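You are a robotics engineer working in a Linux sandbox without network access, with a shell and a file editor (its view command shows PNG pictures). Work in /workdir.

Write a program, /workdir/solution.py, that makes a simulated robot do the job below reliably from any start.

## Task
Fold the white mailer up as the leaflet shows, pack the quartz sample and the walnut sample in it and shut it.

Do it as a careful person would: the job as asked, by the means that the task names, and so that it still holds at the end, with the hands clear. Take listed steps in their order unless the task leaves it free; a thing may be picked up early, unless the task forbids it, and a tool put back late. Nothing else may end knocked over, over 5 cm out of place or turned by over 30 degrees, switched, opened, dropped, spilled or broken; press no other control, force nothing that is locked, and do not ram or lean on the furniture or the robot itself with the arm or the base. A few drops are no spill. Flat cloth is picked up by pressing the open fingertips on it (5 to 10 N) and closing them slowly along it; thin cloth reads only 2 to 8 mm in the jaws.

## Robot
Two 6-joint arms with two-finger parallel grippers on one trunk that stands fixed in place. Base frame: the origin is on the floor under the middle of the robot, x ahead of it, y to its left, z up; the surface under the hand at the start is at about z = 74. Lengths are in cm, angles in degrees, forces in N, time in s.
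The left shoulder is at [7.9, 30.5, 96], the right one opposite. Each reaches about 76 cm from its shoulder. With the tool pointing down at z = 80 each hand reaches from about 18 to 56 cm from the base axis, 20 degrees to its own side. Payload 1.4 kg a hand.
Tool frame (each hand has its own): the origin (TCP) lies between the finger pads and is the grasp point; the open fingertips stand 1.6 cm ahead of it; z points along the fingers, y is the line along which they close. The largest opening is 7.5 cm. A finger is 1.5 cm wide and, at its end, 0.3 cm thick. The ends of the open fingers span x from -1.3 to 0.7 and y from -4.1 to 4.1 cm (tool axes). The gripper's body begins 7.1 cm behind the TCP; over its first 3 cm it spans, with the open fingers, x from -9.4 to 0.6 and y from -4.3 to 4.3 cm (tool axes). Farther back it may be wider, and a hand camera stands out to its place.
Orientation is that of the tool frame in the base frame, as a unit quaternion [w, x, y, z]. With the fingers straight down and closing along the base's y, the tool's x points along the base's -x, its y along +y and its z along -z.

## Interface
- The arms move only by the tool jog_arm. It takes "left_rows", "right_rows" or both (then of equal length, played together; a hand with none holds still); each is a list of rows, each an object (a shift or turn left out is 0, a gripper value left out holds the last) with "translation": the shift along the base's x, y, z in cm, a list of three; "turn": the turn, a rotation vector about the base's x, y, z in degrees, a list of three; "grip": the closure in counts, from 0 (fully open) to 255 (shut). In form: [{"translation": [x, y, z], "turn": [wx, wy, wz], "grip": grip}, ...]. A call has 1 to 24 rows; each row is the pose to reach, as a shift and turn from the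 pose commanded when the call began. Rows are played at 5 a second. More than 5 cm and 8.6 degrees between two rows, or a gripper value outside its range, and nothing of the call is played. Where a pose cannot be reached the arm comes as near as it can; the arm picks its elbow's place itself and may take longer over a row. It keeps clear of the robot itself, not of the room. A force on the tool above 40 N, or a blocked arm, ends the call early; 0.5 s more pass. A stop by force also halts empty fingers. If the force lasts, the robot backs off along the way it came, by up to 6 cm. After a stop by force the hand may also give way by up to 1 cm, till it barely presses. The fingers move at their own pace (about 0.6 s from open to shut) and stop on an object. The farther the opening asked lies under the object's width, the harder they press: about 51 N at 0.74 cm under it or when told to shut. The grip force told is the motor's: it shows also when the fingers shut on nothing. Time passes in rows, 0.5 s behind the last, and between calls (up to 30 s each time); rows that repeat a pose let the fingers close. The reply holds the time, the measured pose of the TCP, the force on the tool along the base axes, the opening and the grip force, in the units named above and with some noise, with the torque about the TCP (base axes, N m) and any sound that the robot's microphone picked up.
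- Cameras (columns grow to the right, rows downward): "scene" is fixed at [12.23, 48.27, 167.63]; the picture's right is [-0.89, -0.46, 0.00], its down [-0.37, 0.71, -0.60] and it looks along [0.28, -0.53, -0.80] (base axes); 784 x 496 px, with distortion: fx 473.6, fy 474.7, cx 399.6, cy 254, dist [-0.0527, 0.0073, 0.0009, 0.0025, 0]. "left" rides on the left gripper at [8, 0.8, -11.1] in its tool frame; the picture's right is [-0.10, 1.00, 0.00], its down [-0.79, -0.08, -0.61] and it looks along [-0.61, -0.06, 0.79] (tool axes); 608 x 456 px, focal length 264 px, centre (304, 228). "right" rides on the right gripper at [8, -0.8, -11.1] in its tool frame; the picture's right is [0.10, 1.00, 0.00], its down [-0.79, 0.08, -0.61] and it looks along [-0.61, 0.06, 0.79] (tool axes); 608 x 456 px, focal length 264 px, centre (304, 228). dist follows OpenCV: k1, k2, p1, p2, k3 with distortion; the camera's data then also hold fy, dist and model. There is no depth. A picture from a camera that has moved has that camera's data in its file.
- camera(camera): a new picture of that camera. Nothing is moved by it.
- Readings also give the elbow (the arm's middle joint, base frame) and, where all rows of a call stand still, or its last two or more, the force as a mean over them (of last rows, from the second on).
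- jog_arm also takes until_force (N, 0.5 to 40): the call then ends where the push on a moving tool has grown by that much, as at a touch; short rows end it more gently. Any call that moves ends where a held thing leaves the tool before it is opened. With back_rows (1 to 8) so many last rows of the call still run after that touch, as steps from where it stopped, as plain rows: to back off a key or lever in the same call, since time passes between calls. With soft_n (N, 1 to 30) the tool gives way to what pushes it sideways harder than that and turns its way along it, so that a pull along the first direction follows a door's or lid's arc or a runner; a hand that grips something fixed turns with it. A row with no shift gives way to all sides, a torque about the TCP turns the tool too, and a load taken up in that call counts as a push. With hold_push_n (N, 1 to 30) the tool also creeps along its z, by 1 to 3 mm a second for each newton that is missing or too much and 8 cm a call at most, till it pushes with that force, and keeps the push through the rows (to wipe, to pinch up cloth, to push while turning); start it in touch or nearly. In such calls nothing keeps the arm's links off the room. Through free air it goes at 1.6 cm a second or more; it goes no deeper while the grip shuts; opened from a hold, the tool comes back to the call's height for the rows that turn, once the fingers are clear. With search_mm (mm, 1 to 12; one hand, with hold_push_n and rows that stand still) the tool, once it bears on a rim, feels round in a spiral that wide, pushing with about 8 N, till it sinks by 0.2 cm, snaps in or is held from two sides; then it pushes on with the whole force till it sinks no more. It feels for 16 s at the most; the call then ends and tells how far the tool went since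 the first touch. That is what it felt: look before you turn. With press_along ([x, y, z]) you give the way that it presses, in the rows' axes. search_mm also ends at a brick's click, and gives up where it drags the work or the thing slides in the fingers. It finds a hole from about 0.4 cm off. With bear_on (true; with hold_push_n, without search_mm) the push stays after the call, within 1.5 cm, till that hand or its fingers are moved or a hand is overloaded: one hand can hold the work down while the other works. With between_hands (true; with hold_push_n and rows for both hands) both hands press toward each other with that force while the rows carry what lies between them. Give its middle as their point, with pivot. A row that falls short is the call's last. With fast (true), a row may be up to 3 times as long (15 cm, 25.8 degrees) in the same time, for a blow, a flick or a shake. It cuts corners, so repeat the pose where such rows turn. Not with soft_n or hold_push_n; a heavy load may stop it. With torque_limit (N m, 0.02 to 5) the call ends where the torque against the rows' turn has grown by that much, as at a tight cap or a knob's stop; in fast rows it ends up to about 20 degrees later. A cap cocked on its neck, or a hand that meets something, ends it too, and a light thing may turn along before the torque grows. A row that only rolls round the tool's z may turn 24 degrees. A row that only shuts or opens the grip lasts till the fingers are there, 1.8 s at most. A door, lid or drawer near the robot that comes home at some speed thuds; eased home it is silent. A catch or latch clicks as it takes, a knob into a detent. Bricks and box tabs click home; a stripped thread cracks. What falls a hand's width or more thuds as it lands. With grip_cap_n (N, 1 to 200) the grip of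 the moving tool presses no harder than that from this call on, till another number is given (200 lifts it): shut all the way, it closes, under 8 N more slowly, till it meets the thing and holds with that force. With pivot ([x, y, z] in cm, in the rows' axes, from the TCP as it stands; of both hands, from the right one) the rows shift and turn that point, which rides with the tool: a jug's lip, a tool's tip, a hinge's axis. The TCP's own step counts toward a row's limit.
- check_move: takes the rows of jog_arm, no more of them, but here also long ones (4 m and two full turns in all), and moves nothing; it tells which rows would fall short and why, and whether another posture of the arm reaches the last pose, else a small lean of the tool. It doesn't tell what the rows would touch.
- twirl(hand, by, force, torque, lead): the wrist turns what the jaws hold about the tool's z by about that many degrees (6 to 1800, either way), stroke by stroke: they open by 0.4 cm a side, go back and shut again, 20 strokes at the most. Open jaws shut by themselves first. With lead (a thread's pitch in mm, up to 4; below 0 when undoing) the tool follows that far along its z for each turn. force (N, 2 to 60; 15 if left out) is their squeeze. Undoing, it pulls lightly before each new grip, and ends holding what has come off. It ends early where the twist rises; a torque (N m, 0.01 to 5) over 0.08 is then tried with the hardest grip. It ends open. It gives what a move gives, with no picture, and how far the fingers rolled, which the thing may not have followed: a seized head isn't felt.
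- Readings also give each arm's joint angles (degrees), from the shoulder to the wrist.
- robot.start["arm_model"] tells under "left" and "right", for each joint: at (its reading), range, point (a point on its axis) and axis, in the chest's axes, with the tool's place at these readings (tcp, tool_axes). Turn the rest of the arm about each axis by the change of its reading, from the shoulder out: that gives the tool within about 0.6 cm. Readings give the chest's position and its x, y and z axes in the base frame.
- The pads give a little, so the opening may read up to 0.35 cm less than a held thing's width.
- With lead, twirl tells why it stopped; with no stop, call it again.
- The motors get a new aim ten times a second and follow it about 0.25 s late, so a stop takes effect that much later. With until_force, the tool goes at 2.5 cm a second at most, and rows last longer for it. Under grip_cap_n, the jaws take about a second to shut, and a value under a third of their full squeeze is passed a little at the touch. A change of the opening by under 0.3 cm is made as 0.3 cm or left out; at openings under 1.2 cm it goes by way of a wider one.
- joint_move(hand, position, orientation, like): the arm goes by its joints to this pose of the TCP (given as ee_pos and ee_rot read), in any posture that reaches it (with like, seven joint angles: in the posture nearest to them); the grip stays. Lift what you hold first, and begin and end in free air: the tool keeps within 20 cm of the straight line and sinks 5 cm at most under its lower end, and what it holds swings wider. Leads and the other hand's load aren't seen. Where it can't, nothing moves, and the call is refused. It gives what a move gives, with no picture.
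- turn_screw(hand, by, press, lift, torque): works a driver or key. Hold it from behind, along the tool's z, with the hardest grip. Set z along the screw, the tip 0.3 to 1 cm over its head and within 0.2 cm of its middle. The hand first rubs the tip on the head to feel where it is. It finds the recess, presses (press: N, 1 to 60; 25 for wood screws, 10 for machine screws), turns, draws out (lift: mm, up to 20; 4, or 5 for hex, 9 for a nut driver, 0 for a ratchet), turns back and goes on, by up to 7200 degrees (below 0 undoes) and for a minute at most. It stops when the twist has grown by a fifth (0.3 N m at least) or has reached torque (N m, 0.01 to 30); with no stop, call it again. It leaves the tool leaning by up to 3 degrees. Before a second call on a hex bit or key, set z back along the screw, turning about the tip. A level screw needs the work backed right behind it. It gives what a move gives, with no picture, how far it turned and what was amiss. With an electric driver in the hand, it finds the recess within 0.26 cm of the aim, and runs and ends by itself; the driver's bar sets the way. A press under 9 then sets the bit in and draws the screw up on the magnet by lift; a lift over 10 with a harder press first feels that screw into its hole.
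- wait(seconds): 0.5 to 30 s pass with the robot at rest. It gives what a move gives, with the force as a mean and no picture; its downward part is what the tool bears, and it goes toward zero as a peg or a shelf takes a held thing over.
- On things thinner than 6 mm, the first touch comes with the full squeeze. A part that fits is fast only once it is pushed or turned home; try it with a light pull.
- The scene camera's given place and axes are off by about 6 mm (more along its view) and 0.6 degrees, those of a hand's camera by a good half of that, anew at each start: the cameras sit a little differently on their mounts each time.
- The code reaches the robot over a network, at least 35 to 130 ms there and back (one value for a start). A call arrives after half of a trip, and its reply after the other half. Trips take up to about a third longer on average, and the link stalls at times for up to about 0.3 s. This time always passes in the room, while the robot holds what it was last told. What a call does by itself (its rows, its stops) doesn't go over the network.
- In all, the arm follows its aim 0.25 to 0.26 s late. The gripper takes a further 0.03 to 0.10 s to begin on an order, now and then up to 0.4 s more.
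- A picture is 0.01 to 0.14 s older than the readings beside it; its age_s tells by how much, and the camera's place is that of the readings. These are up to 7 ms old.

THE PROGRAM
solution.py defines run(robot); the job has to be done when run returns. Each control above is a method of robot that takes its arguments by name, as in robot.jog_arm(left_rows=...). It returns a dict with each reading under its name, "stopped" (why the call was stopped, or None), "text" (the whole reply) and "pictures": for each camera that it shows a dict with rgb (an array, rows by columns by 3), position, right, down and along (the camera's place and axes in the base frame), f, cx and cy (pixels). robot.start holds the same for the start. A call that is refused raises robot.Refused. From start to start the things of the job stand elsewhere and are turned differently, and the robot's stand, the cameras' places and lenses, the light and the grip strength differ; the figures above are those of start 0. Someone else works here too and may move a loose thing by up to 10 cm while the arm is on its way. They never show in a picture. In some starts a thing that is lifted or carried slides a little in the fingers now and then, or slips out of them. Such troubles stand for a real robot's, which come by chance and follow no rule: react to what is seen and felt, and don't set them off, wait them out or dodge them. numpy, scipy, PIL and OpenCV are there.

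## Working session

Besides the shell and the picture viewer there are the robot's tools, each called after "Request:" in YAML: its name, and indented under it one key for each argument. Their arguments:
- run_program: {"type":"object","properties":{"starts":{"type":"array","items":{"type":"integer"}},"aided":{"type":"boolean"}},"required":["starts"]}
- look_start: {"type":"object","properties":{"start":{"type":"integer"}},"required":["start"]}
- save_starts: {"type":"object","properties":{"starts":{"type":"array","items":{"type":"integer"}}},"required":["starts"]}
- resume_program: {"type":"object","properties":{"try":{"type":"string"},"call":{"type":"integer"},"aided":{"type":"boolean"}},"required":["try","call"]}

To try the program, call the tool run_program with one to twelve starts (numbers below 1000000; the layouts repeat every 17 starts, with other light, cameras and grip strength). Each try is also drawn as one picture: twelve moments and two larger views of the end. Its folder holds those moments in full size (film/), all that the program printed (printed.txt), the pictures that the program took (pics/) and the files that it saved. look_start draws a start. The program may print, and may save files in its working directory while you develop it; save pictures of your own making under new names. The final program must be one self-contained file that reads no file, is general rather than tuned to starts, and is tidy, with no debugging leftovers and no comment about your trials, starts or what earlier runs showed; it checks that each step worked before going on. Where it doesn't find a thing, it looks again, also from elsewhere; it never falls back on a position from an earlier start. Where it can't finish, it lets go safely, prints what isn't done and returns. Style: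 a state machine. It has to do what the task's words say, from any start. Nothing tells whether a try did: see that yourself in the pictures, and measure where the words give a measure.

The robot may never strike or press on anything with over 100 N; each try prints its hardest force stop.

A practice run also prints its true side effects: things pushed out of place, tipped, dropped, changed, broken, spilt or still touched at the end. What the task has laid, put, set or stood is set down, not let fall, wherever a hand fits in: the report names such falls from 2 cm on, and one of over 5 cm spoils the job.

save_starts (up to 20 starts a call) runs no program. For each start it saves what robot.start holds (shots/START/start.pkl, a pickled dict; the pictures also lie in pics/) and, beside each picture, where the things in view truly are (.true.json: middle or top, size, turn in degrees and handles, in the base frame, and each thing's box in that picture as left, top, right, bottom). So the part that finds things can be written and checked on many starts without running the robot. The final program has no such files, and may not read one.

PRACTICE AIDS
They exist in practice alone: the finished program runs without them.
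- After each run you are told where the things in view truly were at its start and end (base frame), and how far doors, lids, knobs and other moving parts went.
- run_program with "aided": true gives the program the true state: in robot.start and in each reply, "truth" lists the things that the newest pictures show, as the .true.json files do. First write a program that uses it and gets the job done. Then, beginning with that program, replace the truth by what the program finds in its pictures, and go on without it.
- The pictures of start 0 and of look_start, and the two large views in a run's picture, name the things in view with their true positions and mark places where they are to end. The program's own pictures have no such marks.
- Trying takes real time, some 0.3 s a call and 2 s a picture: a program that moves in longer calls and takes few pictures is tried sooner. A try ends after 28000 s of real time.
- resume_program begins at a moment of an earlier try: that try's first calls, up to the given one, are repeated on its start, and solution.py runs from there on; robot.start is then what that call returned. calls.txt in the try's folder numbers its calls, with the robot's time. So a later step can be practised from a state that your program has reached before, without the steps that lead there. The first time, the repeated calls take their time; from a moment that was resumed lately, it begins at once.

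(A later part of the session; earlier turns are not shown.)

```bash
cd /workdir && cat src/45_room* src/50_rig* src/60_job*
```

```text
# ------------------------------------------------------------------ keeping clear

ROBOT_DECK = (np.array([-20, -45, 81.0]), np.array([15.7, 45, 86.0]))


def slab_distance(points, frame, outline, thickness):
    """About how far points are from a convex slab that lies round the x-y plane of its frame."""
    local = carry(inverse(frame), points)
    normals, bounds = half_planes(outline)
    beside = (local @ normals.T - bounds).max(-1)
    return np.hypot(np.maximum(beside, 0), np.maximum(np.abs(local[..., 2]) - thickness / 2, 0))


class Room:
    """What one arm has to keep clear of: bench, robot, mailer and other slabs."""

    def __init__(self, hand, opening, other_arm, mailer, slabs):
        self.hand, self.opening, self.other_arm = hand, opening, other_arm
        self.slabs = list(slabs)
        if mailer:
            self.slabs += [(frame, PANELS[name].outline, CARD) for name, frame in mailer.frames().items()]

    def clearance(self, postures, fingers=True):
        """For each set of joint angles the least gap round the arm, with or without its fingers."""
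        balls = np.array([arm_balls(self.hand, joints, self.opening) for joints in postures])
        deck = np.linalg.norm(np.maximum(np.maximum(ROBOT_DECK[0] - balls, balls - ROBOT_DECK[1]), 0), axis=-1)
        squares = (balls ** 2).sum(-1)[..., None] + (self.other_arm ** 2).sum(-1) - 2 * balls @ self.other_arm.T
        arm = (np.sqrt(np.maximum(squares, 0)) - BALL_RADIUS).min(-1)
        gaps = [balls[..., 2] - BENCH, deck - 1, arm - 2] + [slab_distance(balls, *slab) for slab in self.slabs]
        return (np.min(gaps, 0) - BALL_RADIUS)[:, fingers | (BALL_SIDE == 0)].min(1)

    def passes(self, a, b, ends, gap):
        """Whether the straight way between two postures is clear; less will do close to the whole way's ends."""
        postures = np.linspace(a, b, int(joint_span(a, b) / 2) + 2)
        needed = np.min([np.minimum(gap, own - 0.3 + np.abs(postures - end).max(1) / 12) for end, own in ends], 0)
        return bool((self.clearance(postures) >= needed).all())

    def way(self, start, goal, gap=2.0):
        """Postures that lead from start to goal clear of everything, or None."""
        ends = list(zip((start, goal), self.clearance([start, goal])))
        if self.passes(start, goal, ends, gap):
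            return [start, goal]
        random = np.random.default_rng(0)
        trees = ([[start]], [[goal]])
        for attempt in range(400):
            tree, other = trees[attempt % 2], trees[1 - attempt % 2]
            branch = tree[random.integers(len(tree))]
            tool = link_frames(self.hand, branch[-1])[6]
            tool[:3, 3] += (Z * random.uniform(0, 1) - tool[:3, 2] * random.uniform(0, 1)) * random.uniform(3, 14)
            stray = random.normal(size=6) * (5, 5, 3, 12, 12, 20) * min(1.0, attempt / 40)
            posture = solve_joints(self.hand, shifted_in_place(tool, stray))
            if joint_margin(posture) < 4 or not self.passes(branch[-1], posture, ends, gap):
                continue
            tree.append(branch + [posture])
            for rest in sorted(other, key=lambda b: joint_span(posture, b[-1]))[:3]:
                if self.passes(posture, rest[-1], ends, gap):
                    way = tree[-1] + rest[::-1]
                    return self.shortened(way[::-1] if attempt % 2 else way, ends, gap)
        return None

    def shortened(self, way, ends, gap):
        for k in range(len(way) - 2, 0, -1):
            if self.passes(way[k - 1], way[k + 1], ends, gap):
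                del way[k]
        return way


def joint_span(a, b):
    return float((np.abs(a - b) * (1.5, 1.5, 1.3, 1, 0.8, 0.5)).max())


def shifted_in_place(tool, six):
    return pose(tool[:3, 3] + six[:3], rotation(six[3:]) @ tool[:3, :3])


# ------------------------------------------------------------------ moving

SHUT, OPEN = 0.0, 7.5


class Setback(Exception):
    """A step did not go as it should."""


def quaternion_axes(quaternion):
    w, *vector = unit(quaternion)
    size = np.linalg.norm(vector)
    return rotation(np.array(vector) / (size + 1e-12) * math.degrees(2 * math.atan2(size, w)))


class Rig:
    """Moves the hands to true poses, whatever their readings' errors, and takes pictures."""

    def __init__(self, robot):
        self.robot = robot
        self.reply = robot.start
        self.calibration = Calibration()
        self.command = {hand: self.reading(hand) for hand in HANDS}
        self.lag = {hand: np.zeros(6) for hand in HANDS}
        self.target = {hand: self.tool(hand) for hand in HANDS}
        self.jaws = {hand: OPEN for hand in HANDS}
        self.holding = set()
        self.heard = []

    def recalibrate(self, calibration):
        self.calibration = calibration
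        self.target = {hand: self.tool(hand) for hand in HANDS}

    def reading(self, hand):
        return pose(self.reply[hand + '_ee_pos'], quaternion_axes(self.reply[hand + '_ee_rot']))

    def joints(self, hand):
        return self.calibration.true_joints(hand, solve_joints(hand, self.reading(hand)))

    def tool(self, hand):
        return link_frames(hand, self.joints(hand))[6]

    def strain(self, hand):
        """How far the fingertips are told to go beyond where they are."""
        return carry(self.target[hand], TIP) - carry(self.tool(hand), TIP)

    def opening(self, hand):
        return self.reply[hand + '_opening']

    def force(self, hand):
        return np.array(self.reply[hand + '_contact_force'], float)

    def as_command(self, hand, tool):
        return link_frames(hand, self.calibration.read_joints(hand, solve_joints(hand, tool)) + self.lag[hand])[6]

    def move(self, paths, jaws=None, step=3.0, turn=7.5, rest=0, **options):
        """Take the hands through their lists of poses together; False if that was cut short.

        jaws gives for a hand its opening, or one for each pose."""
        jaws = jaws or {}
        paths = {hand: [self.target[hand]] for hand in jaws if hand not in paths} | paths
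        count = max(map(len, paths.values()))
        paths = {hand: [self.target[hand], *path] + path[-1:] * (count - len(path)) for hand, path in paths.items()}
        widths = {hand: np.broadcast_to(jaws.get(hand, self.jaws[hand]), count) for hand in paths}
        rows = {hand: [] for hand in paths}
        for k in range(count):
            gaps = np.array([apart(path[k], path[k + 1]) for path in paths.values()])
            parts = max(1, math.ceil((gaps / (step, turn)).max() - 1e-3))
            for hand, path in paths.items():
                before = widths[hand][max(k - 1, 0)]
                rows[hand] += [(between(path[k], path[k + 1], share), before + share * (widths[hand][k] - before))
                               for share in np.arange(1, parts + 1) / parts]
        rows = {hand: row + row[-1:] * rest for hand, row in rows.items()}
        total = len(next(iter(rows.values())))
        return all(self.jog({hand: row[k:k + 22] for hand, row in rows.items()}, options) for k in range(0, total, 22))

    def jog(self, rows, options):
        commands = {hand: [self.as_command(hand, tool) for tool, _ in row] for hand, row in rows.items()}
        lead = max((np.array(apart(self.command[h], commands[h][0])) / (4.9, 8.4)).max() for h in rows)
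        arguments = {}
        for hand, row in rows.items():
            start = self.command[hand]
            extra = [between(start, commands[hand][0], k / math.ceil(lead)) for k in range(1, math.ceil(lead))]
            widths = [row[0][1]] * len(extra) + [width for _, width in row]
            arguments[hand + '_rows'] = [
                {'translation': (aim[:3, 3] - start[:3, 3]).tolist(),
                 'turn': rotation_vector(aim[:3, :3] @ start[:3, :3].T).tolist(),
                 'grip': int(round(255 * (1 - width / OPEN)))} for aim, width in zip(extra + commands[hand], widths)]
        self.reply = self.robot.jog_arm(**arguments, **options)
        self.heard += re.findall(r'\w+', self.reply.get('heard', ''))
        cut_short = bool(self.reply['stopped']) or any('reach' in key for key in self.reply)
        brushed = re.search(r'row (\d+) \((\w+) hand\): the held thing left', self.reply['stopped'] or '')
        for hand, row in rows.items():
            self.command[hand], (self.target[hand], self.jaws[hand]) = commands[hand][-1], row[-1]
            if cut_short:
                self.command[hand], self.target[hand] = self.reading(hand), self.tool(hand)
                self.lag[hand] = np.zeros(6)
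        if brushed and brushed[2] not in self.holding:
            done = max(0, int(brushed[1]) - 1 - len(extra))
            return self.jog({hand: row[done:] for hand, row in rows.items()}, options)
        return not cut_short

    def wait(self, seconds):
        self.reply = self.robot.wait(seconds=seconds)

    def look(self, camera):
        picture = self.robot.camera(camera=camera)['pictures'][camera]
        return self.view(camera, picture)

    def view(self, camera, picture):
        view = View(camera, picture, {hand: solve_joints(hand, self.reading(hand)) for hand in HANDS},
                    {hand: self.opening(hand) for hand in HANDS})
        return view.place(self.calibration).mask_arms(self.calibration)


# ------------------------------------------------------------------ the job

SAMPLE = np.array([10.0, 5.0, 1.8])
SAMPLE_OUTLINE = np.array([(5, 2.5, 0), (-5, 2.5, 0), (-5, -2.5, 0), (5, -2.5, 0)], float)
EYE, SIGHT = np.array([8, 0, -11.1]), unit((-0.36, 0, 0.93))
OWN_SIDE = {'left': 1, 'right': -1}
ON_BENCH = np.array([1, 1, 0, 0, 0, 3.0])
HELD = np.array([1, 1, 0.3, 2, 1, 3.0])


def leaning(toward, lean, camera):
    """The tool's axes with its wrist leaning toward one heading and its camera on the side of another."""
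    c, s = cos_sin(lean)
    return axes_from(-c * Z - s * heading(toward), heading(camera))


def moved(tool, shift):
    return pose(tool[:3, 3] + shift, tool[:3, :3])


def raised(tool, height):
    return moved(tool, height * Z)


def withdrawn(tool, distance):
    return tool @ pose(-distance * Z)


class Stance:
    """Poses of a hand, given in the mailer's frame, mirrored in x if asked, with heights above its underside."""

    def __init__(self, mailer, mirror=1):
        self.origin = carry(mailer.frame, -Z * CARD / 2)
        self.axes = mailer.frame[:3, :3] * (mirror, 1, 1)

    def point(self, place):
        return self.origin + self.axes @ place

    def local(self, point):
        return self.axes.T @ (point - self.origin)

    def hand(self, tip, lean=(0, 0), camera=180):
        """The fingertips at tip, the wrist leaning toward +x and +y by lean, the camera on the side of that heading."""
        axes = axes_from(-self.axes @ [*np.tan(np.radians(lean)), 1], self.axes @ heading(camera))
        return pose(self.point(tip) - axes @ TIP, axes)


def by_finger(tool, opening, side):
    """The pose of open jaws whose finger toward side stands where the tool's shut fingers stood."""
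    return tool @ pose(-np.sign(tool[:3, 1] @ side) * opening / 2 * Y)


def behind(angle, radius, gap=0.45):
    """Where, across a crease and above the bench, a fingertip pushes its flap to this angle."""
    c, s = cos_sin(angle)
    return radius * c + gap * s, CARD / 2 + radius * s - gap * c


def other(hand):
    return HANDS[1 - HANDS.index(hand)]


class Worker:
    """What is known of the bench, and the motions and looks that all steps share."""

    def __init__(self, robot):
        self.rig = Rig(robot)
        self.mailer = None
        self.edge = None
        self.samples = {}
        self.packed = []
        self.fixtures = []
        self.holding = self.rig.holding

    def room(self, hand, mailer=None):
        rig, mate = self.rig, other(hand)
        return Room(hand, rig.opening(hand), arm_balls(mate, rig.joints(mate), rig.opening(mate)),
                    mailer or self.mailer, self.fixtures + [(f, SAMPLE_OUTLINE, SAMPLE[2]) for f in self.samples.values()])

    def merit(self, hand, path, mailer=None):
        """How roomy a list of poses is, for the joints and for all but the fingers."""
        postures = [solve_joints(hand, tool) for tool in path]
        return min(min(map(joint_margin, postures)) / 4, self.room(hand, mailer).clearance(postures, False).min())

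    def go(self, hand, tool, opening=None):
        """Bring a hand to a pose by a clear way."""
        rig, room = self.rig, self.room(hand)
        opening = rig.jaws[hand] if opening is None else opening
        room.opening = max(room.opening, opening)
        goal = solve_joints(hand, tool)
        way = room.way(rig.joints(hand), goal) if joint_margin(goal) > 0 else None
        if way is None:
            raise Setback(f'the {hand} hand finds no clear way')
        path = [link_frames(hand, joints)[6] for a, b in zip(way, way[1:])
                for joints in np.linspace(a, b, int(joint_span(a, b) / 6) + 2)[1:]]
        self.move({hand: path}, {hand: opening}, step=4, rest=1)

    def move(self, paths, jaws=None, **options):
        if not self.rig.move(paths, jaws, **options):
            raise Setback('a move was cut short')

    def grip_on(self, hand, panel='front'):
        """For a hand that pinches a panel, the function that gives its pose for each state of the mailer."""
        grip = inverse(self.mailer.frames()[panel]) @ self.rig.tool(hand)
        grip = pose(grip[:3, 3] * (1, 1, 0), axes_from(grip[:3, 2] * (1, 1, 0), grip[:3, 0] * (1, 1, 0)))
        return lambda mailer, angle: mailer.folded({panel: angle}).frames()[panel] @ grip

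    def bear_down(self, hand, tool, newtons):
        """Aim a hand deeper and deeper below a pose till it presses that hard; the depth that this took."""
        self.move({hand: [tool]}, rest=2)
        free = self.rig.force(hand)[2]
        for depth in np.arange(0.4, 1.5, 0.2):
            self.move({hand: [raised(tool, -depth)]}, rest=2)
            if self.rig.force(hand)[2] - free > newtons - 2:
                break
        return depth

    def let_go(self, hand, opening=3.0, distance=5.0):
        self.holding.discard(hand)
        self.move({}, {hand: opening}, rest=2)
        self.move({hand: [withdrawn(self.rig.target[hand], distance)]}, step=1.5)

    def park(self, hand):
        side = OWN_SIDE[hand]
        self.go(hand, pose((26, side * 44, 94), leaning(0, 0, 180 + side * 35)))

    def overlook(self, hand, point):
        """Hold a hand above its side of the bench, its camera toward a point."""
        side = OWN_SIDE[hand]
        tools = []
        for bearing, lean, far in itertools.product((90, 110, 70, 130), (15, 25, 5), (34, 30)):
            axes = leaning(side * bearing, lean, side * bearing)
            tools.append(pose(point - far * axes @ SIGHT - axes @ EYE, axes))
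        self.go(hand, max(tools, key=lambda tool: min(3.0, self.merit(hand, [tool]))))

    def viewpoints(self, hand, target, count=150):
        """Roomy poses from which a hand's camera sees a point past its fingers."""
        random, room, found = np.random.default_rng(1), self.room(hand), []
        for _ in range(count * 6):
            axes = leaning(random.uniform(0, 360), random.uniform(0, 60), random.uniform(0, 360))
            sight = axes @ SIGHT
            tool = pose(target - sight * random.uniform(23, 30) - axes @ EYE, axes)
            if sight[2] < -0.55 and joint_margin(solve_joints(hand, tool)) > 8:
                found.append(tool)
        gaps = room.clearance([solve_joints(hand, tool) for tool in found[:count]]) if found else []
        return [tool for tool, gap in zip(found, gaps) if gap > 3]

    def calibrate(self):
        """Learn the errors of joints and cameras from pictures of the flat blank."""
        rig, views, errors = self.rig, [], np.zeros((3, 12))
        for hand in HANDS:
            tools = self.viewpoints(hand, carry(self.mailer.frame, (0, 2, 0)))
            postures = np.array([solve_joints(hand, tool) for tool in tools]) * (2, 1, 1, 1, 2, 0.5)
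            chosen = [0]
            while len(chosen) < 7:
                chosen.append(int(np.linalg.norm(postures[:, None] - postures[chosen], axis=2).min(1).argmax()))
            for index in sorted(chosen[1:], key=lambda k: postures[k, 5]):
                self.go(hand, tools[index], OPEN)
                views.append(rig.look(hand))
            errors[CAMERAS.index(hand), 6:9] = mount_shift(views[-6:])
            self.park(hand)
        views.append(rig.look('scene'))
        for view in views:
            view.place(Calibration(errors)).mask_arms(Calibration(errors))
        mailer, calibration = fit(views, self.mailer, Calibration(errors), ON_BENCH, None, (30, 20, 12, 8, 5, 3, 2), True)
        found, expected = agreement(views, mailer)
        if found < 0.8 * expected:
            raise Setback('the pictures of the blank do not agree')
        self.mailer = mailer
        rig.recalibrate(calibration)

    def survey(self, guesses, spread=(), box=ON_BENCH):
        """Observe the mailer with the empty hands held above it."""
        self.mailer = guesses[len(guesses) // 2]
        for hand in HANDS:
            if hand not in self.holding:
                self.overlook(hand, self.mailer.centre + 3 * Z)
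        self.observe(guesses, spread, box)

    def observe(self, guesses, spread=(), box=ON_BENCH, cameras=CAMERAS):
        """Fit each guess to new pictures, with the creases named in spread free, and keep the best."""
        views = [self.rig.look(camera) for camera in cameras]
        spread = {**{name: 1.0 for name in HINGES if abs(guesses[0].angles[name]) > 5}, **dict.fromkeys(spread, 8.0)}
        fits = []
        for guess in guesses:
            mailer, _ = fit(views, guess, self.rig.calibration, box, spread, (16, 10, 6, 4, 3, 2))
            found, expected = agreement(views, mailer)
            fits.append((found - 0.3 * expected, found / (expected + 1), mailer, [view.slack for view in views]))
        _, share, self.mailer, slacks = max(fits, key=lambda f: f[0])
        for view, view.slack in zip(views, slacks):
            view.place(self.rig.calibration)
        self.views = views
        self.trace('seen')
        if share < 0.45:
            raise Setback('the mailer does not look as it should')
```

```bash
cd /workdir && cat src/62_* src/65_* src/70_*
```

```text
class Packer(Worker):
    """Moves the samples: first out of the way, later into the box."""

    def sample_grasps(self, frame):
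        """Poses of jaws round a sample, the upright ones first."""
        grasps = []
        for lean, flip in itertools.product((0, 10, -10, 20, -20, 30, -30, 45, -45), (1, -1)):
            c, s = cos_sin(lean)
            axes = axes_from(frame[:3, :3] @ (s, 0, -c), flip * frame[:3, 0])
            grasps.append(pose(carry(frame, (0, 0, -0.5)) - axes @ TIP, axes))
        return grasps

    def move_aside(self, name, hand):
        frame = self.samples.pop(name)
        spots = [pose((max(self.edge + 9, 30), OWN_SIDE[hand] * 50, frame[2, 3]), rotation(Z * yaw))
                 for yaw in range(-180, 180, 30)]
        plans = [(grasp, spot @ inverse(frame) @ grasp, spot) for grasp in self.sample_grasps(frame) for spot in spots
                 if abs(wrap(yaw_of(spot) - yaw_of(frame))) < 100]
        take, leave, spot = max(plans, key=lambda p: min(3, self.merit(hand, [raised(p[0], 4), p[0], p[1]]))
                                - apart(p[0], p[1])[1] / 100 - abs(p[2][1, 0]))
        self.go(hand, raised(take, 4), OPEN)
        self.move({hand: [take]}, step=1.5)
        self.move({}, {hand: SHUT}, rest=3)
        self.trace('taken', [hand])
        self.move({hand: [raised(take, 1), raised(leave, 1), raised(leave, 0.3), leave]}, step=2, rest=1)
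        self.trace('left', [hand])
        self.move({}, {hand: OPEN}, rest=2)
        self.move({hand: [raised(leave, 6)]})
        self.samples[name] = spot

    def plan_carry(self, hand, frame, layer):
        """The best grasp of a sample, and its way: low round the lid's wing, over the side wall and down."""
        box, out, plans = self.mailer.level().frame, -OWN_SIDE[hand], []
        level, over = CARD / 2 + SAMPLE[2] * (layer + 0.5), WALL + SAMPLE[2] / 2 + 1.3
        for grasp, yaw, wide in itertools.product(self.sample_grasps(frame), (0, 180), (20, 23)):
            stops = [(out * wide, 12, 2), (out * wide, 1, 2), (out * 17, -1, 2), (out * 17, -1, over),
                     (0, -1, over), (0, -0.3, over - 1), (0, -0.3, level)]
            way = [raised(grasp, 1)] + [box @ pose(stop, rotation(Z * yaw)) @ inverse(frame) @ grasp for stop in stops]
            turn = apart(way[0], way[-1])[1]
            if turn < 150:
                merit = min(1.0, self.merit(hand, [raised(grasp, 4), *way, between(way[1], way[2], 0.6)]))
                plans.append((merit - turn / 500 - wide / 30, grasp, way))
        return max(plans, key=lambda plan: plan[0])

    def pack(self, name, hand, layer):
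        rig, frame = self.rig, self.samples.pop(name)
        merit, take, way = self.plan_carry(hand, frame, layer)
        self.trace(f'plan {merit:.1f} {take[:3, 2]} {take[:3, 0]}')
        self.go(hand, raised(take, 4), OPEN)
        self.move({hand: [take]}, step=1.5)
        self.move({}, {hand: SHUT}, rest=3)
        self.holding.add(hand)
        self.trace('taken', [hand])
        self.move({hand: way[:-1]}, step=2, rest=1)
        self.trace('over', [hand])
        self.move({hand: [raised(way[-1], 0.5), raised(way[-1], -0.1)]}, step=1, rest=2)
        self.trace('down', [hand])
        self.holding.discard(hand)
        self.move({}, {hand: SAMPLE[1] + 0.7}, rest=2)
        self.trace('open', [hand])
        self.move({hand: [raised(way[-1], 1), way[-2], raised(way[-3], 1)]}, step=1.5)
        self.packed.append(name)
BLANK_MIDDLE = np.array([0, 5.0, 0])
PRESS_SPOTS = np.array([(x, y, 0.0) for x, y in both_halves(
    [(4, -9.3), (12, -8.6), (13.2, -3), (13.2, 3), (19.5, -2), (19.5, 2), (12, 8.6), (11.2, 17.8), (4, 19), (3.5, 25.5)])])
CREEP = 1.15


class Dragger(Worker):
    """Slides the flat blank about under two fingertips."""

    def see_blank(self):
        views = [self.rig.look(camera) for camera in CAMERAS]
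        self.mailer, _ = fit(views, find_blank(views), self.rig.calibration, ON_BENCH, None, (16, 10, 6, 4, 3, 2))
        self.views = views
        self.trace('seen')

    def drag(self, goal):
        """Slide the blank to the open middle of the bench, turn it there, and slide it on to the goal."""
        clearing = np.array([max(38, self.edge + 13), 7, goal.centre[2]])
        for _ in range(10):
            middle, turn = carry(self.mailer.frame, BLANK_MIDDLE), wrap(goal.yaw - self.mailer.yaw)
            shift = carry(goal.frame, BLANK_MIDDLE) - middle
            if abs(goal.centre[0] - self.mailer.centre[0]) < 1 and abs(shift[1]) < 2 and abs(turn) < 5:
                return
            if abs(turn) > 25:
                shift = clearing - middle
                turn = turn if np.linalg.norm(shift) < 8 else 0
            self.stroke(middle, CREEP * shift * min(1.0, 16 / np.linalg.norm(shift)), np.clip(CREEP * turn, -60, 60))
            self.see_blank()
        raise Setback('the blank will not slide into place')

    def stroke_paths(self, hand, middle, shift, turn):
        """The way of one hand's fingertips, on a flap well out to its side."""
        ideal = middle + 16 * OWN_SIDE[hand] * heading(90 - turn / 2)
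        plans = []
        for spot in sorted(carry(self.mailer.frame, PRESS_SPOTS), key=lambda p: np.linalg.norm(p - ideal))[:5]:
            tips = [carry(turned(Z, middle, share * turn), spot) + share * shift for share in np.linspace(0, 1, 6)]
            for lean in (12, 25, 40):
                path = []
                for tip in tips:
                    toward = math.degrees(math.atan2(*(SHOULDER[hand] - tip)[1::-1]))
                    axes = leaning(toward - 25 * OWN_SIDE[hand], lean, toward)
                    path.append(pose((*tip[:2], BENCH - 0.2) - axes @ TIP, axes))
                inside = min(tip[0] for tip in tips) - self.edge - 1
                plans.append((min(2.0, inside, self.merit(hand, path)), path))
        return max(plans, key=lambda plan: plan[0])[1]

    def stroke(self, middle, shift, turn):
        rig, paths = self.rig, {}
        for hand in HANDS:
            paths[hand] = self.stroke_paths(hand, middle, shift, turn)
            self.go(hand, raised(paths[hand][0], 3), SHUT)
        self.move({hand: [raised(path[0], 1.2), path[0], path[0]] for hand, path in paths.items()}, step=1)
        self.move({hand: path[1:] for hand, path in paths.items()}, step=1.5)
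        self.move({hand: [moved(path[-1], rig.strain(hand) * (1, 1, 0))] for hand, path in paths.items()}, step=0.6)
        ends = {hand: moved(rig.target[hand], -rig.strain(hand) * (1, 1, 0)) for hand in HANDS}
        self.move({hand: [raised(end, 0.3), raised(end, 1), raised(end, 3)] for hand, end in ends.items()}, step=1.2)
        for hand in HANDS:
            self.overlook(hand, middle + shift)


PINCH_X, PINCH_R = 1.5, 3.0
PUSH_X, PUSH_R, FORK = 2.2, 4.8, 5.0
TILT = 16
LOW = 26


class WallFolder(Worker):
    """Raises the back and front walls while a side flap points at the robot."""

    def crosswise(self):
        """The stance with x away from the robot, the hand on the lid's side and the one on the front's."""
        return Stance(self.mailer.level(), -1), 'right', 'left'

    def pinch_front(self):
        """Tip the blank over the bench's edge and take the front wall by its faces."""
        at, presser, pincher = self.crosswise()
        flat = self.mailer
        pivot = at.local((self.edge, flat.centre[1], BENCH))[0]
        spot = max(pivot - 3.5, -15.5)

        def tipped(tilt):
            return Mailer(turned(-Y, np.array([self.edge, 0, BENCH]), tilt) @ flat.frame, {'outer+': -7})

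        def jaws(mailer, radius):
            return Stance(mailer, -1).hand((PINCH_X, -FLOOR_Y - radius, -0.6 + (radius - PINCH_R) * 0.15), (0, -72))
        self.go(pincher, jaws(tipped(TILT), 10), 4.0)
        depth = (pivot - spot) * math.tan(math.radians(TILT))
        presses = [[at.hand((spot, y, z), (lean, tilt), camera) for z in (1.8, -depth)]
                   for lean in (15, 25, 35, 45) for y in (0, 3) for tilt in (0, 12) for camera in (90, -90)]
        above, down = max(presses, key=lambda path: min(2.5, self.merit(presser, path)))
        self.go(presser, above, SHUT)
        for _ in range(4):
            self.move({presser: [down]}, step=0.7, rest=2)
            self.observe([tipped(tilt) for tilt in range(4, 31, 4)], box=HELD)
            tilt = math.degrees(math.acos(self.mailer.frame[2, 2]))
            if 12 < tilt < 25:
                break
            down = raised(down, (tilt - TILT) * 0.05)
        else:
            raise Setback('the blank does not tip')
        self.move({pincher: [jaws(self.mailer, 9), jaws(self.mailer, PINCH_R)]}, step=1)
        self.move({}, {pincher: SHUT}, rest=3)
        self.trace('pinched')
        self.move({presser: [above, withdrawn(above, 6)]}, step=1.5)
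        c, s = cos_sin(LOW)
        self.move({pincher: [at.hand((PINCH_X, -FLOOR_Y - PINCH_R * c, 0.4 + PINCH_R * s), (0, LOW - 90))]}, step=1, turn=4)
        self.mailer = flat.folded({'front': LOW})
        if self.rig.opening(pincher) < 0.1:
            raise Setback('the jaws have missed the front wall')
        self.overlook(presser, flat.centre)
        self.observe([self.mailer], ['front'], HELD)

    def swing_floor(self):
        """Start the back wall's crease: pin that wall to the bench and swing the floor up."""
        _, pinner, pincher = self.crosswise()
        place = Mailer.lying(max(41.5, self.edge + 11), 11 * OWN_SIDE[pincher], 90 + 90 * OWN_SIDE[pincher])
        self.move({pincher: [self.grip_on(pincher)(place, LOW)]}, step=1.5, turn=4, rest=1)
        self.observe([place.folded({'front': LOW})], ['front'], HELD)
        grip, place, at = self.grip_on(pincher), self.mailer.level(), self.crosswise()[0]

        def swung(angle):
            return grip(place.moved(turned(X, PANELS['back'].crease, -angle)), max(3, LOW - angle))

        def pin(height):
            return at.hand((PINCH_X, FLOOR_Y + 1.8, height), (0, 45))
        top = next((a for a in (92, 88, 84) if joint_margin(solve_joints(pincher, swung(a))) > 6), 80)
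        self.go(pinner, pin(2.5), SHUT)
        self.move({pinner: [pin(-1.0)]}, step=0.8, rest=1)
        self.trace('pinned')
        self.move({pincher: [swung(angle) for angle in np.linspace(0, top, 22)]})
        self.rig.wait(5)
        self.trace(f'swung {top}')
        self.move({pincher: [swung(angle) for angle in np.linspace(top, 50, 8)]})
        self.move({pinner: [pin(0.5), pin(1.5), withdrawn(pin(2), 22)]})
        self.move({pincher: [swung(angle) for angle in np.linspace(50, 0, 10)]})
        self.observe([place.folded({'back': a}) for a in (40, 48, 56)], ['front', 'back'], HELD)

    def push_pose(self, wall, angle, depth, opening=SHUT):
        """A fingertip behind a wall that stands at this angle; toward the end it bears down by depth."""
        way = PANELS[wall].outward[1]
        y, z = behind(angle, PUSH_R, np.interp(angle, (50, 145), (0.2 if opening else 0.35, -0.35)))
        tip = (PUSH_X, way * (FLOOR_Y + y), z - depth * np.interp(angle, (130, 145), (0, 1)))
        lean = np.interp(angle, (45, 100, 120, 145), (40, 40, 50, 35) if opening else (76, 70, 58, 38))
        at = self.crosswise()[0]
        return by_finger(at.hand(tip, (0, way * lean)), opening, at.axes[:, 1] * way)

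    def crease_wall(self, wall, push):
        """Push a wall over, a little farther each time, till it springs back to just short of upright."""
        depth = 0.8
        for _ in range(5):
            push(depth)
            self.survey([self.mailer.folded({wall: angle}) for angle in (72, 80, 88)], ['front', 'back'])
            if self.mailer.angles[wall] > 85:
                return
            depth += (87.5 - self.mailer.angles[wall]) * 0.15
        raise Setback(f'the {wall} wall will not stay up')

    def push_back(self, depth):
        _, pusher, pincher = self.crosswise()
        grip, place = self.grip_on(pincher), self.mailer.level().moved(pose(-0.3 * Z))
        angles = np.linspace(self.mailer.angles['back'] - 4, 145, 20)
        self.go(pusher, withdrawn(self.push_pose('back', angles[0], 0), 2), SHUT)
        self.move({pusher: [self.push_pose('back', angle, depth) for angle in angles],
                   pincher: [grip(place, np.interp(angle, (45, 60, 90, 125), (30, 60, 60, LOW))) for angle in angles]})
        self.rig.wait(7)
        self.trace('held')
        self.move({pusher: [self.push_pose('back', angle, depth) for angle in np.linspace(145, 70, 12)]})

    def start_front(self):
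        """Turn the front wall up in the jaws, and let go of it."""
        _, _, pincher = self.crosswise()
        grip, place = self.grip_on(pincher), self.mailer.moved(pose(-0.2 * Z))
        self.move({pincher: [grip(place, angle) for angle in np.linspace(LOW, 107, 18)]})
        self.rig.wait(6)
        self.move({pincher: [grip(place, angle) for angle in np.linspace(107, 62, 8)]})
        self.let_go(pincher)
        self.survey([self.mailer.folded({'front': angle}) for angle in (54, 62)], ['front', 'back'])

    def push_front(self, depth):
        """Bring the front wall upright in the jaws, open them and push on, against a finger behind the box."""
        at, backer, pusher = self.crosswise()

        def pinch(angle):
            y, z = behind(angle, PUSH_R, 0)
            return at.hand((PUSH_X, -FLOOR_Y - y, z), (0, angle - 90))

        def foot(angle):
            return at.hand((PUSH_X, FLOOR_Y + np.interp(angle, (100, 135), (0.1, -0.5)), 1.0), (0, 58))

        def sweep(angles):
            self.move({pusher: [self.push_pose('front', angle, depth, FORK) for angle in angles],
                       backer: [foot(angle) for angle in angles]})
        rest = self.mailer.angles['front']
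        self.go(backer, withdrawn(foot(0), 2), SHUT)
        self.go(pusher, withdrawn(pinch(rest), 4), 3.0)
        self.move({pusher: [pinch(rest)], backer: [withdrawn(foot(0), 0.4)]}, step=1)
        self.move({}, {pusher: SHUT}, rest=3)
        self.move({pusher: [raised(pinch(angle), -0.2) for angle in np.linspace(rest, 100, 8)], backer: [foot(0)]})
        self.trace('upright')
        fork = self.push_pose('front', 100, 0, FORK)
        self.move({pusher: [by_finger(pinch(100), width, -at.axes[:, 1]) for width in np.linspace(0.5, FORK, 6)]},
                  {pusher: np.linspace(0.5, FORK, 6)})
        self.move({pusher: [fork]}, turn=4)
        self.trace('forked')
        sweep(np.linspace(100, 145, 12))
        self.rig.wait(7)
        self.trace('held')
        sweep(np.linspace(145, 70, 12))
        self.move({hand: [withdrawn(self.rig.target[hand], 5)] for hand in HANDS})
```

```bash
cd /workdir && cat src/75_* src/80_*
```

```text
WORKER = {1: 'right', -1: 'left'}
HOLD_X, HOLD_R, EAR_R = -2.8, 3.4, 4.3
ROLL_X, ROLL_LEAN = 20.5, 28


class SideFolder(Worker):
    """Makes the side walls while the front wall faces the robot: one hand holds that wall, the other folds."""

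    def wall_grasp(self, side, x, lean, camera):
        """A pose of jaws round the front wall, from above."""
        angle = self.mailer.angles['front']
        y, z = behind(angle, HOLD_R + (len(self.packed) > 1), 0)
        return Stance(self.mailer, side).hand((x, -FLOOR_Y - y, z), (lean, angle - 90), camera)

    def pinch_wall(self, hand, tool):
        self.go(hand, raised(tool, 4.5), 3.5)
        self.move({hand: [tool]}, step=1.2)
        self.move({}, {hand: SHUT}, rest=3)
        if self.rig.opening(hand) < 0.1:
            raise Setback('the jaws have missed the front wall')
        self.holding.add(hand)
        return self.grip_on(hand)

    def slide_box(self, goal):
        """Slide the box by its front wall to the goal, with a new hold where the wrist runs out of play."""
        for _ in range(4):
            start = self.mailer
            distance, angle = apart(start.frame, goal.frame)
            if distance < 2 and angle < 6:
                return
            boxes = [Mailer(between(start.frame, goal.frame, share), start.angles) for share in np.linspace(0, 1, 19)]
            plans = []
            for hand, x, lean, camera in itertools.product(HANDS, (-2.8, 2.8), (0, -20, 20), (0, 180)):
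                tools = [box.frame @ inverse(start.frame) @ self.wall_grasp(1, x, lean, camera) for box in boxes]
                merits = [self.merit(hand, [tool], box) for tool, box in zip(tools, boxes)]
                count = next((k for k, merit in enumerate(merits) if merit < 1), len(merits))
                plans.append((count + min(merits[:count] + [3]) / 4, count, hand, tools[0]))
            _, count, hand, tool = max(plans, key=lambda plan: plan[0])
            if count < 3:
                break
            grip = self.pinch_wall(hand, tool)
            self.move({hand: [grip(box, start.angles['front']) for box in boxes[:count]]}, rest=2)
            self.mailer = boxes[count - 1]
            self.let_go(hand)
            self.survey([self.mailer], ['front', 'back'])
        raise Setback('the box will not slide into place')

    def turn_box(self):
        for hand in HANDS:
            self.park(hand)
        self.slide_box(Mailer.lying(max(37.0, self.edge + 7.5), 4, -90))

    def hold(self, side):
        """Hold the box down by its front wall, leaning away from one side; the hand's pose for a lift of that side."""
        hand, place = WORKER[-side], self.mailer
        grip = self.pinch_wall(hand, self.wall_grasp(side, HOLD_X, -35, 180))
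        self.held_at, self.held_place = carry(grip(place, 88), TIP), place

        def holder(tilt):
            tilted = place.moved(turned(-side * Y, -side * FLOOR_X * X, tilt))
            return raised(grip(tilted, 88), -depth * max(0.0, 1 - tilt / 3))
        depth = self.bear_down(hand, grip(place, 88), 15)
        self.holder = holder

    def held_box(self, hand):
        """The box where the hand that holds it has taken it."""
        shift = carry(self.rig.tool(hand), TIP) - self.held_at
        return Mailer(moved(self.held_place.frame, shift * (1, 1, 0)), self.mailer.angles)

    def unhold(self, side):
        hand = WORKER[-side]
        self.move({hand: [moved(self.rig.target[hand], -self.rig.strain(hand))]}, step=0.5)
        self.let_go(hand)

    def fold_ear(self, side, wall):
        """Push an ear round from the side, the back one from under the lid's wing."""
        at, hand, way = Stance(self.mailer, side), WORKER[side], PANELS[wall].outward[1]
        lean, height, swing, end = {'back': (58, 2.6, (-8, -42), 146), 'front': (45, 3.3, (-10, 8), 138)}[wall]
        crease_y = FLOOR_Y + behind(self.mailer.angles[wall], height, 0)[0]

        def push(angle):
            (c, s), gap = cos_sin(angle), np.interp(angle, (0, 150), (0.7, -0.3))
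            back = at.axes @ heading(np.interp(angle, (20, 150), swing))
            back = back * cos_sin(lean)[1] + Z * cos_sin(lean)[0]
            axes = axes_from(-back, -Z if wall == 'front' else np.cross(back, Z) * side)
            tip = (EAR_X + EAR_R * c + gap * s, way * (crease_y - EAR_R * s + gap * c), height)
            return pose(at.point(tip) - axes @ TIP, axes)
        name = f'{wall} ear{SIDES[side]}'
        start = self.mailer.angles[name] - 30
        self.go(hand, push(start), SHUT)
        self.move({hand: [push(angle) for angle in np.linspace(start, end, 34)]})
        self.rig.wait(6)
        self.trace('held')
        self.move({hand: [push(angle) for angle in np.linspace(end, 70, 10)] + [withdrawn(push(70), 3)]})
        self.mailer = self.mailer.folded({name: 85})

    def stand_back_wall(self, side):
        """Nudge the back wall upright from behind, so that its ears lie low enough for the rims."""
        at, hand = Stance(self.mailer, side), WORKER[side]

        def push(angle):
            y, z = behind(angle, 5.0, 0.15)
            return at.hand((8.0, FLOOR_Y + y, z), (45, 12), -90) @ pose(-0.6 * X)
        self.go(hand, push(60), SHUT)
        self.move({hand: [push(angle) for angle in np.linspace(60, 91, 10)]}, rest=3)
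        self.trace('nudged')
        self.move({hand: [push(angle) for angle in np.linspace(91, 65, 8)]})
        self.mailer = self.mailer.folded({'back': 87})

    def roll_side(self, side):
        """Get under the side flap, raise it and roll its inner wall over the ears."""
        at, hand, mate = Stance(self.mailer, side), WORKER[side], WORKER[-side]

        def contact(outer, bend, gap=0.2):
            frames = Mailer(pose(Z * CARD / 2), {'outer+': outer, 'rim+': bend / 2, 'inner+': bend / 2}).frames()
            return carry(frames['inner+'], (np.interp(bend, (110, 150), (ROLL_X, 21.9)), 0, -gap))

        def jaws(upper, lean, opening):
            """The pose with the upper fingertip at a point."""
            (c, s), (forward, back) = cos_sin(lean), cos_sin(ROLL_LEAN)
            axes = axes_from(at.axes @ (-s * forward, back, -c * forward), at.axes @ (-s * back, -forward, -c * back))
            return pose(at.point(upper + opening / 2 * np.array([c, 0, -s])) - axes @ TIP, axes)

        def straddle(bend):
            """Jaws with one fingertip on the inner wall and one on the outer."""
            upper = contact(90, bend, 0.4)
            x, _, z = np.array([FLOOR_X + CARD / 2, 0, np.interp(bend, (56, 90, 155), (4.9, 4.4, 1.3))]) - upper
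            lean = max(0.0, math.degrees(math.atan2(-z, x)))
            push = np.interp(bend, (56, 120, 160), (0.3, 0.7, 0.3))
            return moved(jaws(upper, lean, math.hypot(x, z)), -push * at.axes[:, 0]), math.hypot(x, z)

        def play(steps, **options):
            self.move({hand: [tool for tool, _ in steps]}, {hand: [width for _, width in steps]}, **options)
        under = np.array([ROLL_X + 0.3, 0, 1.3])
        self.go(hand, jaws(under + 5 * X, 60, 0), SHUT)
        self.move({mate: [self.holder(tilt) for tilt in range(0, 12)]}, rest=1)
        self.move({hand: [jaws(under, 60, 0)]}, step=1)
        self.move({mate: [self.holder(tilt) for tilt in range(11, -1, -1)],
                   hand: [jaws(under + (contact(20, 12) - under) * share, 60, 0) for share in np.linspace(0, 1, 12)]})
        self.trace('lowered')
        at = Stance(self.held_box(mate), side)
        outers = np.linspace(20, 84, 22)
        play([(jaws(contact(outer, outer * 0.62), np.interp(outer, (60, 84), (60, 48)), width), width)
              for outer, width in zip(outers, np.interp(outers, (35, 55), (0, 5.6)))] + [straddle(56)], rest=1)
        self.rig.wait(3)
        self.trace('upright')
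        play([straddle(bend) for bend in np.linspace(56, 120, 20)])
        self.trace('bend 120')
        play([straddle(bend) for bend in np.linspace(120, 160, 20)])
        self.trace('bend 160')
        self.mailer = self.held_box(mate).folded({name + SIDES[side]: 90 for name in ('outer', 'rim', 'inner')})

    def lock_side(self, side):
        """Pinch the double wall till its tabs stand over their slots, drag them in, and seat the rim."""
        rig, at, hand = self.rig, Stance(self.mailer, side), WORKER[side]

        def jaws(x, z):
            return at.hand((x, 0, z), (0, -ROLL_LEAN), -90)
        self.move({hand: [jaws(x, 1.25) for x in (8.9, 9.2, 9.5)]}, {hand: [2.0, 1.0, SHUT]}, rest=3)
        self.trace('pinched')
        middle = at.local(carry(rig.tool(hand), TIP))[0]
        rig.heard.clear()
        for _ in range(3):
            self.move({hand: [jaws(middle, 1.3), jaws(middle, 2.0)]}, {hand: 1.6}, rest=1)
            self.move({}, {hand: SHUT}, rest=8, grip_cap_n=16)
            self.trace('light')
            for height in (1.2, 0.8, 0.4):
                self.move({hand: [jaws(middle, height)]}, step=0.4, rest=1)
                self.trace('dragged')
                if rig.heard.count('click') > 1:
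                    break
            self.move({hand: [jaws(middle, at.local(carry(rig.tool(hand), TIP))[2])]}, grip_cap_n=200)
            if 'click' in rig.heard:
                break
        else:
            raise Setback('the tabs do not click home')
        self.move({hand: [rig.target[hand], jaws(middle, WALL + 1.6)]}, {hand: 2.5}, step=1.5)
        self.move({hand: [jaws(middle - 0.15, WALL + 1.6)]}, {hand: SHUT}, rest=2)
        self.trace('above')
        self.bear_down(hand, jaws(middle - 0.15, WALL + 0.4), 20)
        rig.wait(2)
        self.trace('seated')
        self.move({hand: [jaws(middle, WALL + 4)]})
WING_R, WING_Z = 4.3, 11.6
TUCK, FORK_LEAN = 5.82, 55


class Closer(Worker):
    """Creases the tuck flap and the wings, and shuts the lid."""

    def fold_wing(self, side):
        """Push a wing round from behind till it nearly lies on the lid."""
        hand, name, place = WORKER[side], 'wing' + SIDES[side], self.held_box(WORKER[-side])
        at, lean = Stance(place, side), 68

        def push(angle):
            (c, s), gap = cos_sin(angle), np.interp(angle, (0, 150), (0.7, -0.2))
            back = at.axes @ heading(np.interp(angle, (20, 150), (-8, -42))) * cos_sin(lean)[1] + Z * cos_sin(lean)[0]
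            axes = axes_from(-back, np.cross(back, Z) * side)
            crease = carry(place.frames()['lid'], (side * WING_X, 11.95 + WING_Z - WALL, 0))
            tip = crease + at.axes @ (WING_R * c + gap * s, -WING_R * s + gap * c, 0)
            return pose(tip - axes @ TIP, axes)
        start = place.angles[name] - 30
        self.go(hand, push(start), SHUT)
        for a, b in ((start, 45), (45, 90), (90, 135), (135, 160)):
            self.move({hand: [push(angle) for angle in np.linspace(a, b, 12)]})
            self.trace(f'at {b}')
        self.rig.wait(6)
        self.trace('held')
        self.move({hand: [push(angle) for angle in np.linspace(160, 70, 12)] + [withdrawn(push(70), 3)]})
        self.mailer = place.folded({name: 88})

    def on_lid(self, panel, radius, lid, tuck=0, gap=0.0):
        """A point outside the lid or the tuck flap, so far from its crease, as crosswise() counts places."""
        frame = self.mailer.level().folded({'lid': lid, 'tuck': tuck}).frames()[panel]
        return self.crosswise()[0].local(carry(frame, PANELS[panel].crease + (0, radius, -CARD / 2 - gap)))

    def lower_lid(self):
        """Bring the lid down, its wings inside the side walls, while a fingertip stops the front wall."""
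        at, hand, mate = self.crosswise()
        stop = at.hand((0, -FLOOR_Y, 5.0), (0, -68))

        def push(angle, gap=0.0):
            tip = self.on_lid('lid', np.interp(angle, (0, 40), (10.2, 8.8)), angle, gap=gap)
            return at.hand(tip, (0, np.interp(angle, (0, 90), (58, 20))))
        start = self.mailer.angles['lid']
        self.go(mate, withdrawn(stop, 2), SHUT)
        self.go(hand, push(start, 2.5), SHUT)
        self.move({mate: [stop], hand: [push(start, 0.6)]}, step=1)
        self.trace('stopped')
        for a, b in ((start, 12), (12, 25), (25, 40), (40, 62)):
            self.move({hand: [push(angle) for angle in np.linspace(a, b, 8)]})
            self.trace(f'lid {b}')
        self.move({mate: [withdrawn(stop, 8)]})
        self.move({hand: [push(angle) for angle in np.linspace(62, 90, 12)]})
        self.rig.wait(5)
        self.trace('down')
        self.move({hand: [push(angle) for angle in np.linspace(90, 45, 10)] + [push(45, 2.5)]})
        self.survey([self.mailer.folded({'lid': angle}) for angle in (45, 53, 61)], ['lid'])

    def back_up(self):
        """Set two fingertips behind the back wall."""
        at, hand, _ = self.crosswise()
        stops = [at.hand((0, FLOOR_Y + 0.35, 5.3), (0, lean), camera) for lean in (72, 62, 50) for camera in (90, -90)]
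        stop = max(stops, key=lambda tool: min(1.5, self.merit(hand, [withdrawn(tool, 2), tool])))
        self.go(hand, withdrawn(stop, 2), 6.0)
        self.move({hand: [stop]}, step=1)
        self.holding.add(hand)

    def lead_tuck(self, jaws, way):
        """Take the jaws through states of the lid and the flap, aiming beyond by what the two hands give way."""
        rig, (at, backer, tucker) = self.rig, self.crosswise()
        for a, b in zip(way, way[1:]):
            give = np.clip((rig.strain(tucker) - rig.strain(backer)) @ at.axes[:, 1], 0, 1.5) * at.axes[:, 1]
            rows = [jaws(*state) for state in np.linspace(a, b, 7)[1:]]
            self.move({tucker: [moved(tool, give) for tool, _ in rows]}, {tucker: [width for _, width in rows]})
            self.trace(str(np.round(b)))

    def crease_tuck(self):
        """Catch the tuck flap's end under the fingers' slanted edges, bend it down and push it toward the hinge."""
        at, _, hand = self.crosswise()

        def jaws(lid, tuck, lean):
            return at.hand(self.on_lid('tuck', TUCK, lid, tuck), (0, -lean), -90) @ pose((1.6, 0, 1.05)), 5.0
        start = self.mailer.angles['lid'], self.mailer.angles['tuck'], 0
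        self.go(hand, moved(jaws(*start)[0], at.axes @ (0, -2, 2.5)), 5.0)
        self.lead_tuck(jaws, [start, start, (88, 0, 0), (87, 40, 0), (83, 50, 28), (68, 70, 32), (55, 90, 32), (44, 108, 32)])
        self.rig.wait(4)
        self.trace('held')
        rows = [jaws(*state)[0] for state in np.linspace((44, 108, 32), (58, 55, 32), 10)]
        self.move({hand: rows + [moved(rows[-1], at.axes @ (0, -3, 1))]})
        self.survey([self.mailer.folded({'lid': lid, 'tuck': 62}) for lid in (44, 50, 56)], ['lid', 'tuck'])

    def tuck_in(self):
        """Push the tuck flap in with one finger, and with the other press its crease down till it is behind the wall."""
        at, _, hand = self.crosswise()
        across = np.array([0, *cos_sin(FORK_LEAN)])

        def jaws(lid, tuck, radius, slack):
            lower = self.on_lid('tuck', radius, lid, tuck)
            width = (self.on_lid('tuck', 0, lid, tuck) - lower) @ across + slack
            return at.hand(lower + across * width / 2, (0, -FORK_LEAN)), width
        start = self.mailer.angles['lid'], self.mailer.angles['tuck'], 4.2, 2.0
        tool, width = jaws(*start)
        self.go(hand, withdrawn(tool, 2.5), width)
        self.lead_tuck(jaws, [start, start, (52, 82, 4.2, 2.0), (52, 100, 4.2, 1.8), (50, 112, 4.2, 1.2), (52, 113, 4.2, 0),
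                              (62, 112, 3.5, 0), (72, 104, 2.2, 0)])
        self.move({hand: [withdrawn(self.rig.target[hand], 4)]}, step=0.8)
        self.survey([self.mailer.folded({'lid': lid, 'tuck': tuck}) for lid, tuck in ((52, 66), (66, 102), (74, 98))],
                    ['lid', 'tuck'])

    def press_lid(self):
        at, _, hand = self.crosswise()

        def press(angle, gap=0.0):
            return at.hand(self.on_lid('lid', 9.3, angle, gap=gap), (0, -10))
        self.go(hand, press(self.mailer.angles['lid'], 2.5), SHUT)
        self.move({hand: [press(angle) for angle in np.linspace(self.mailer.angles['lid'], 90, 6)]}, step=1)
        self.bear_down(hand, press(90), 15)
        self.rig.wait(6)
        self.trace('pressed')
        self.move({hand: [press(90, 5)]}, step=1)
        self.mailer = self.mailer.folded({'lid': 90, 'tuck': 90})
```

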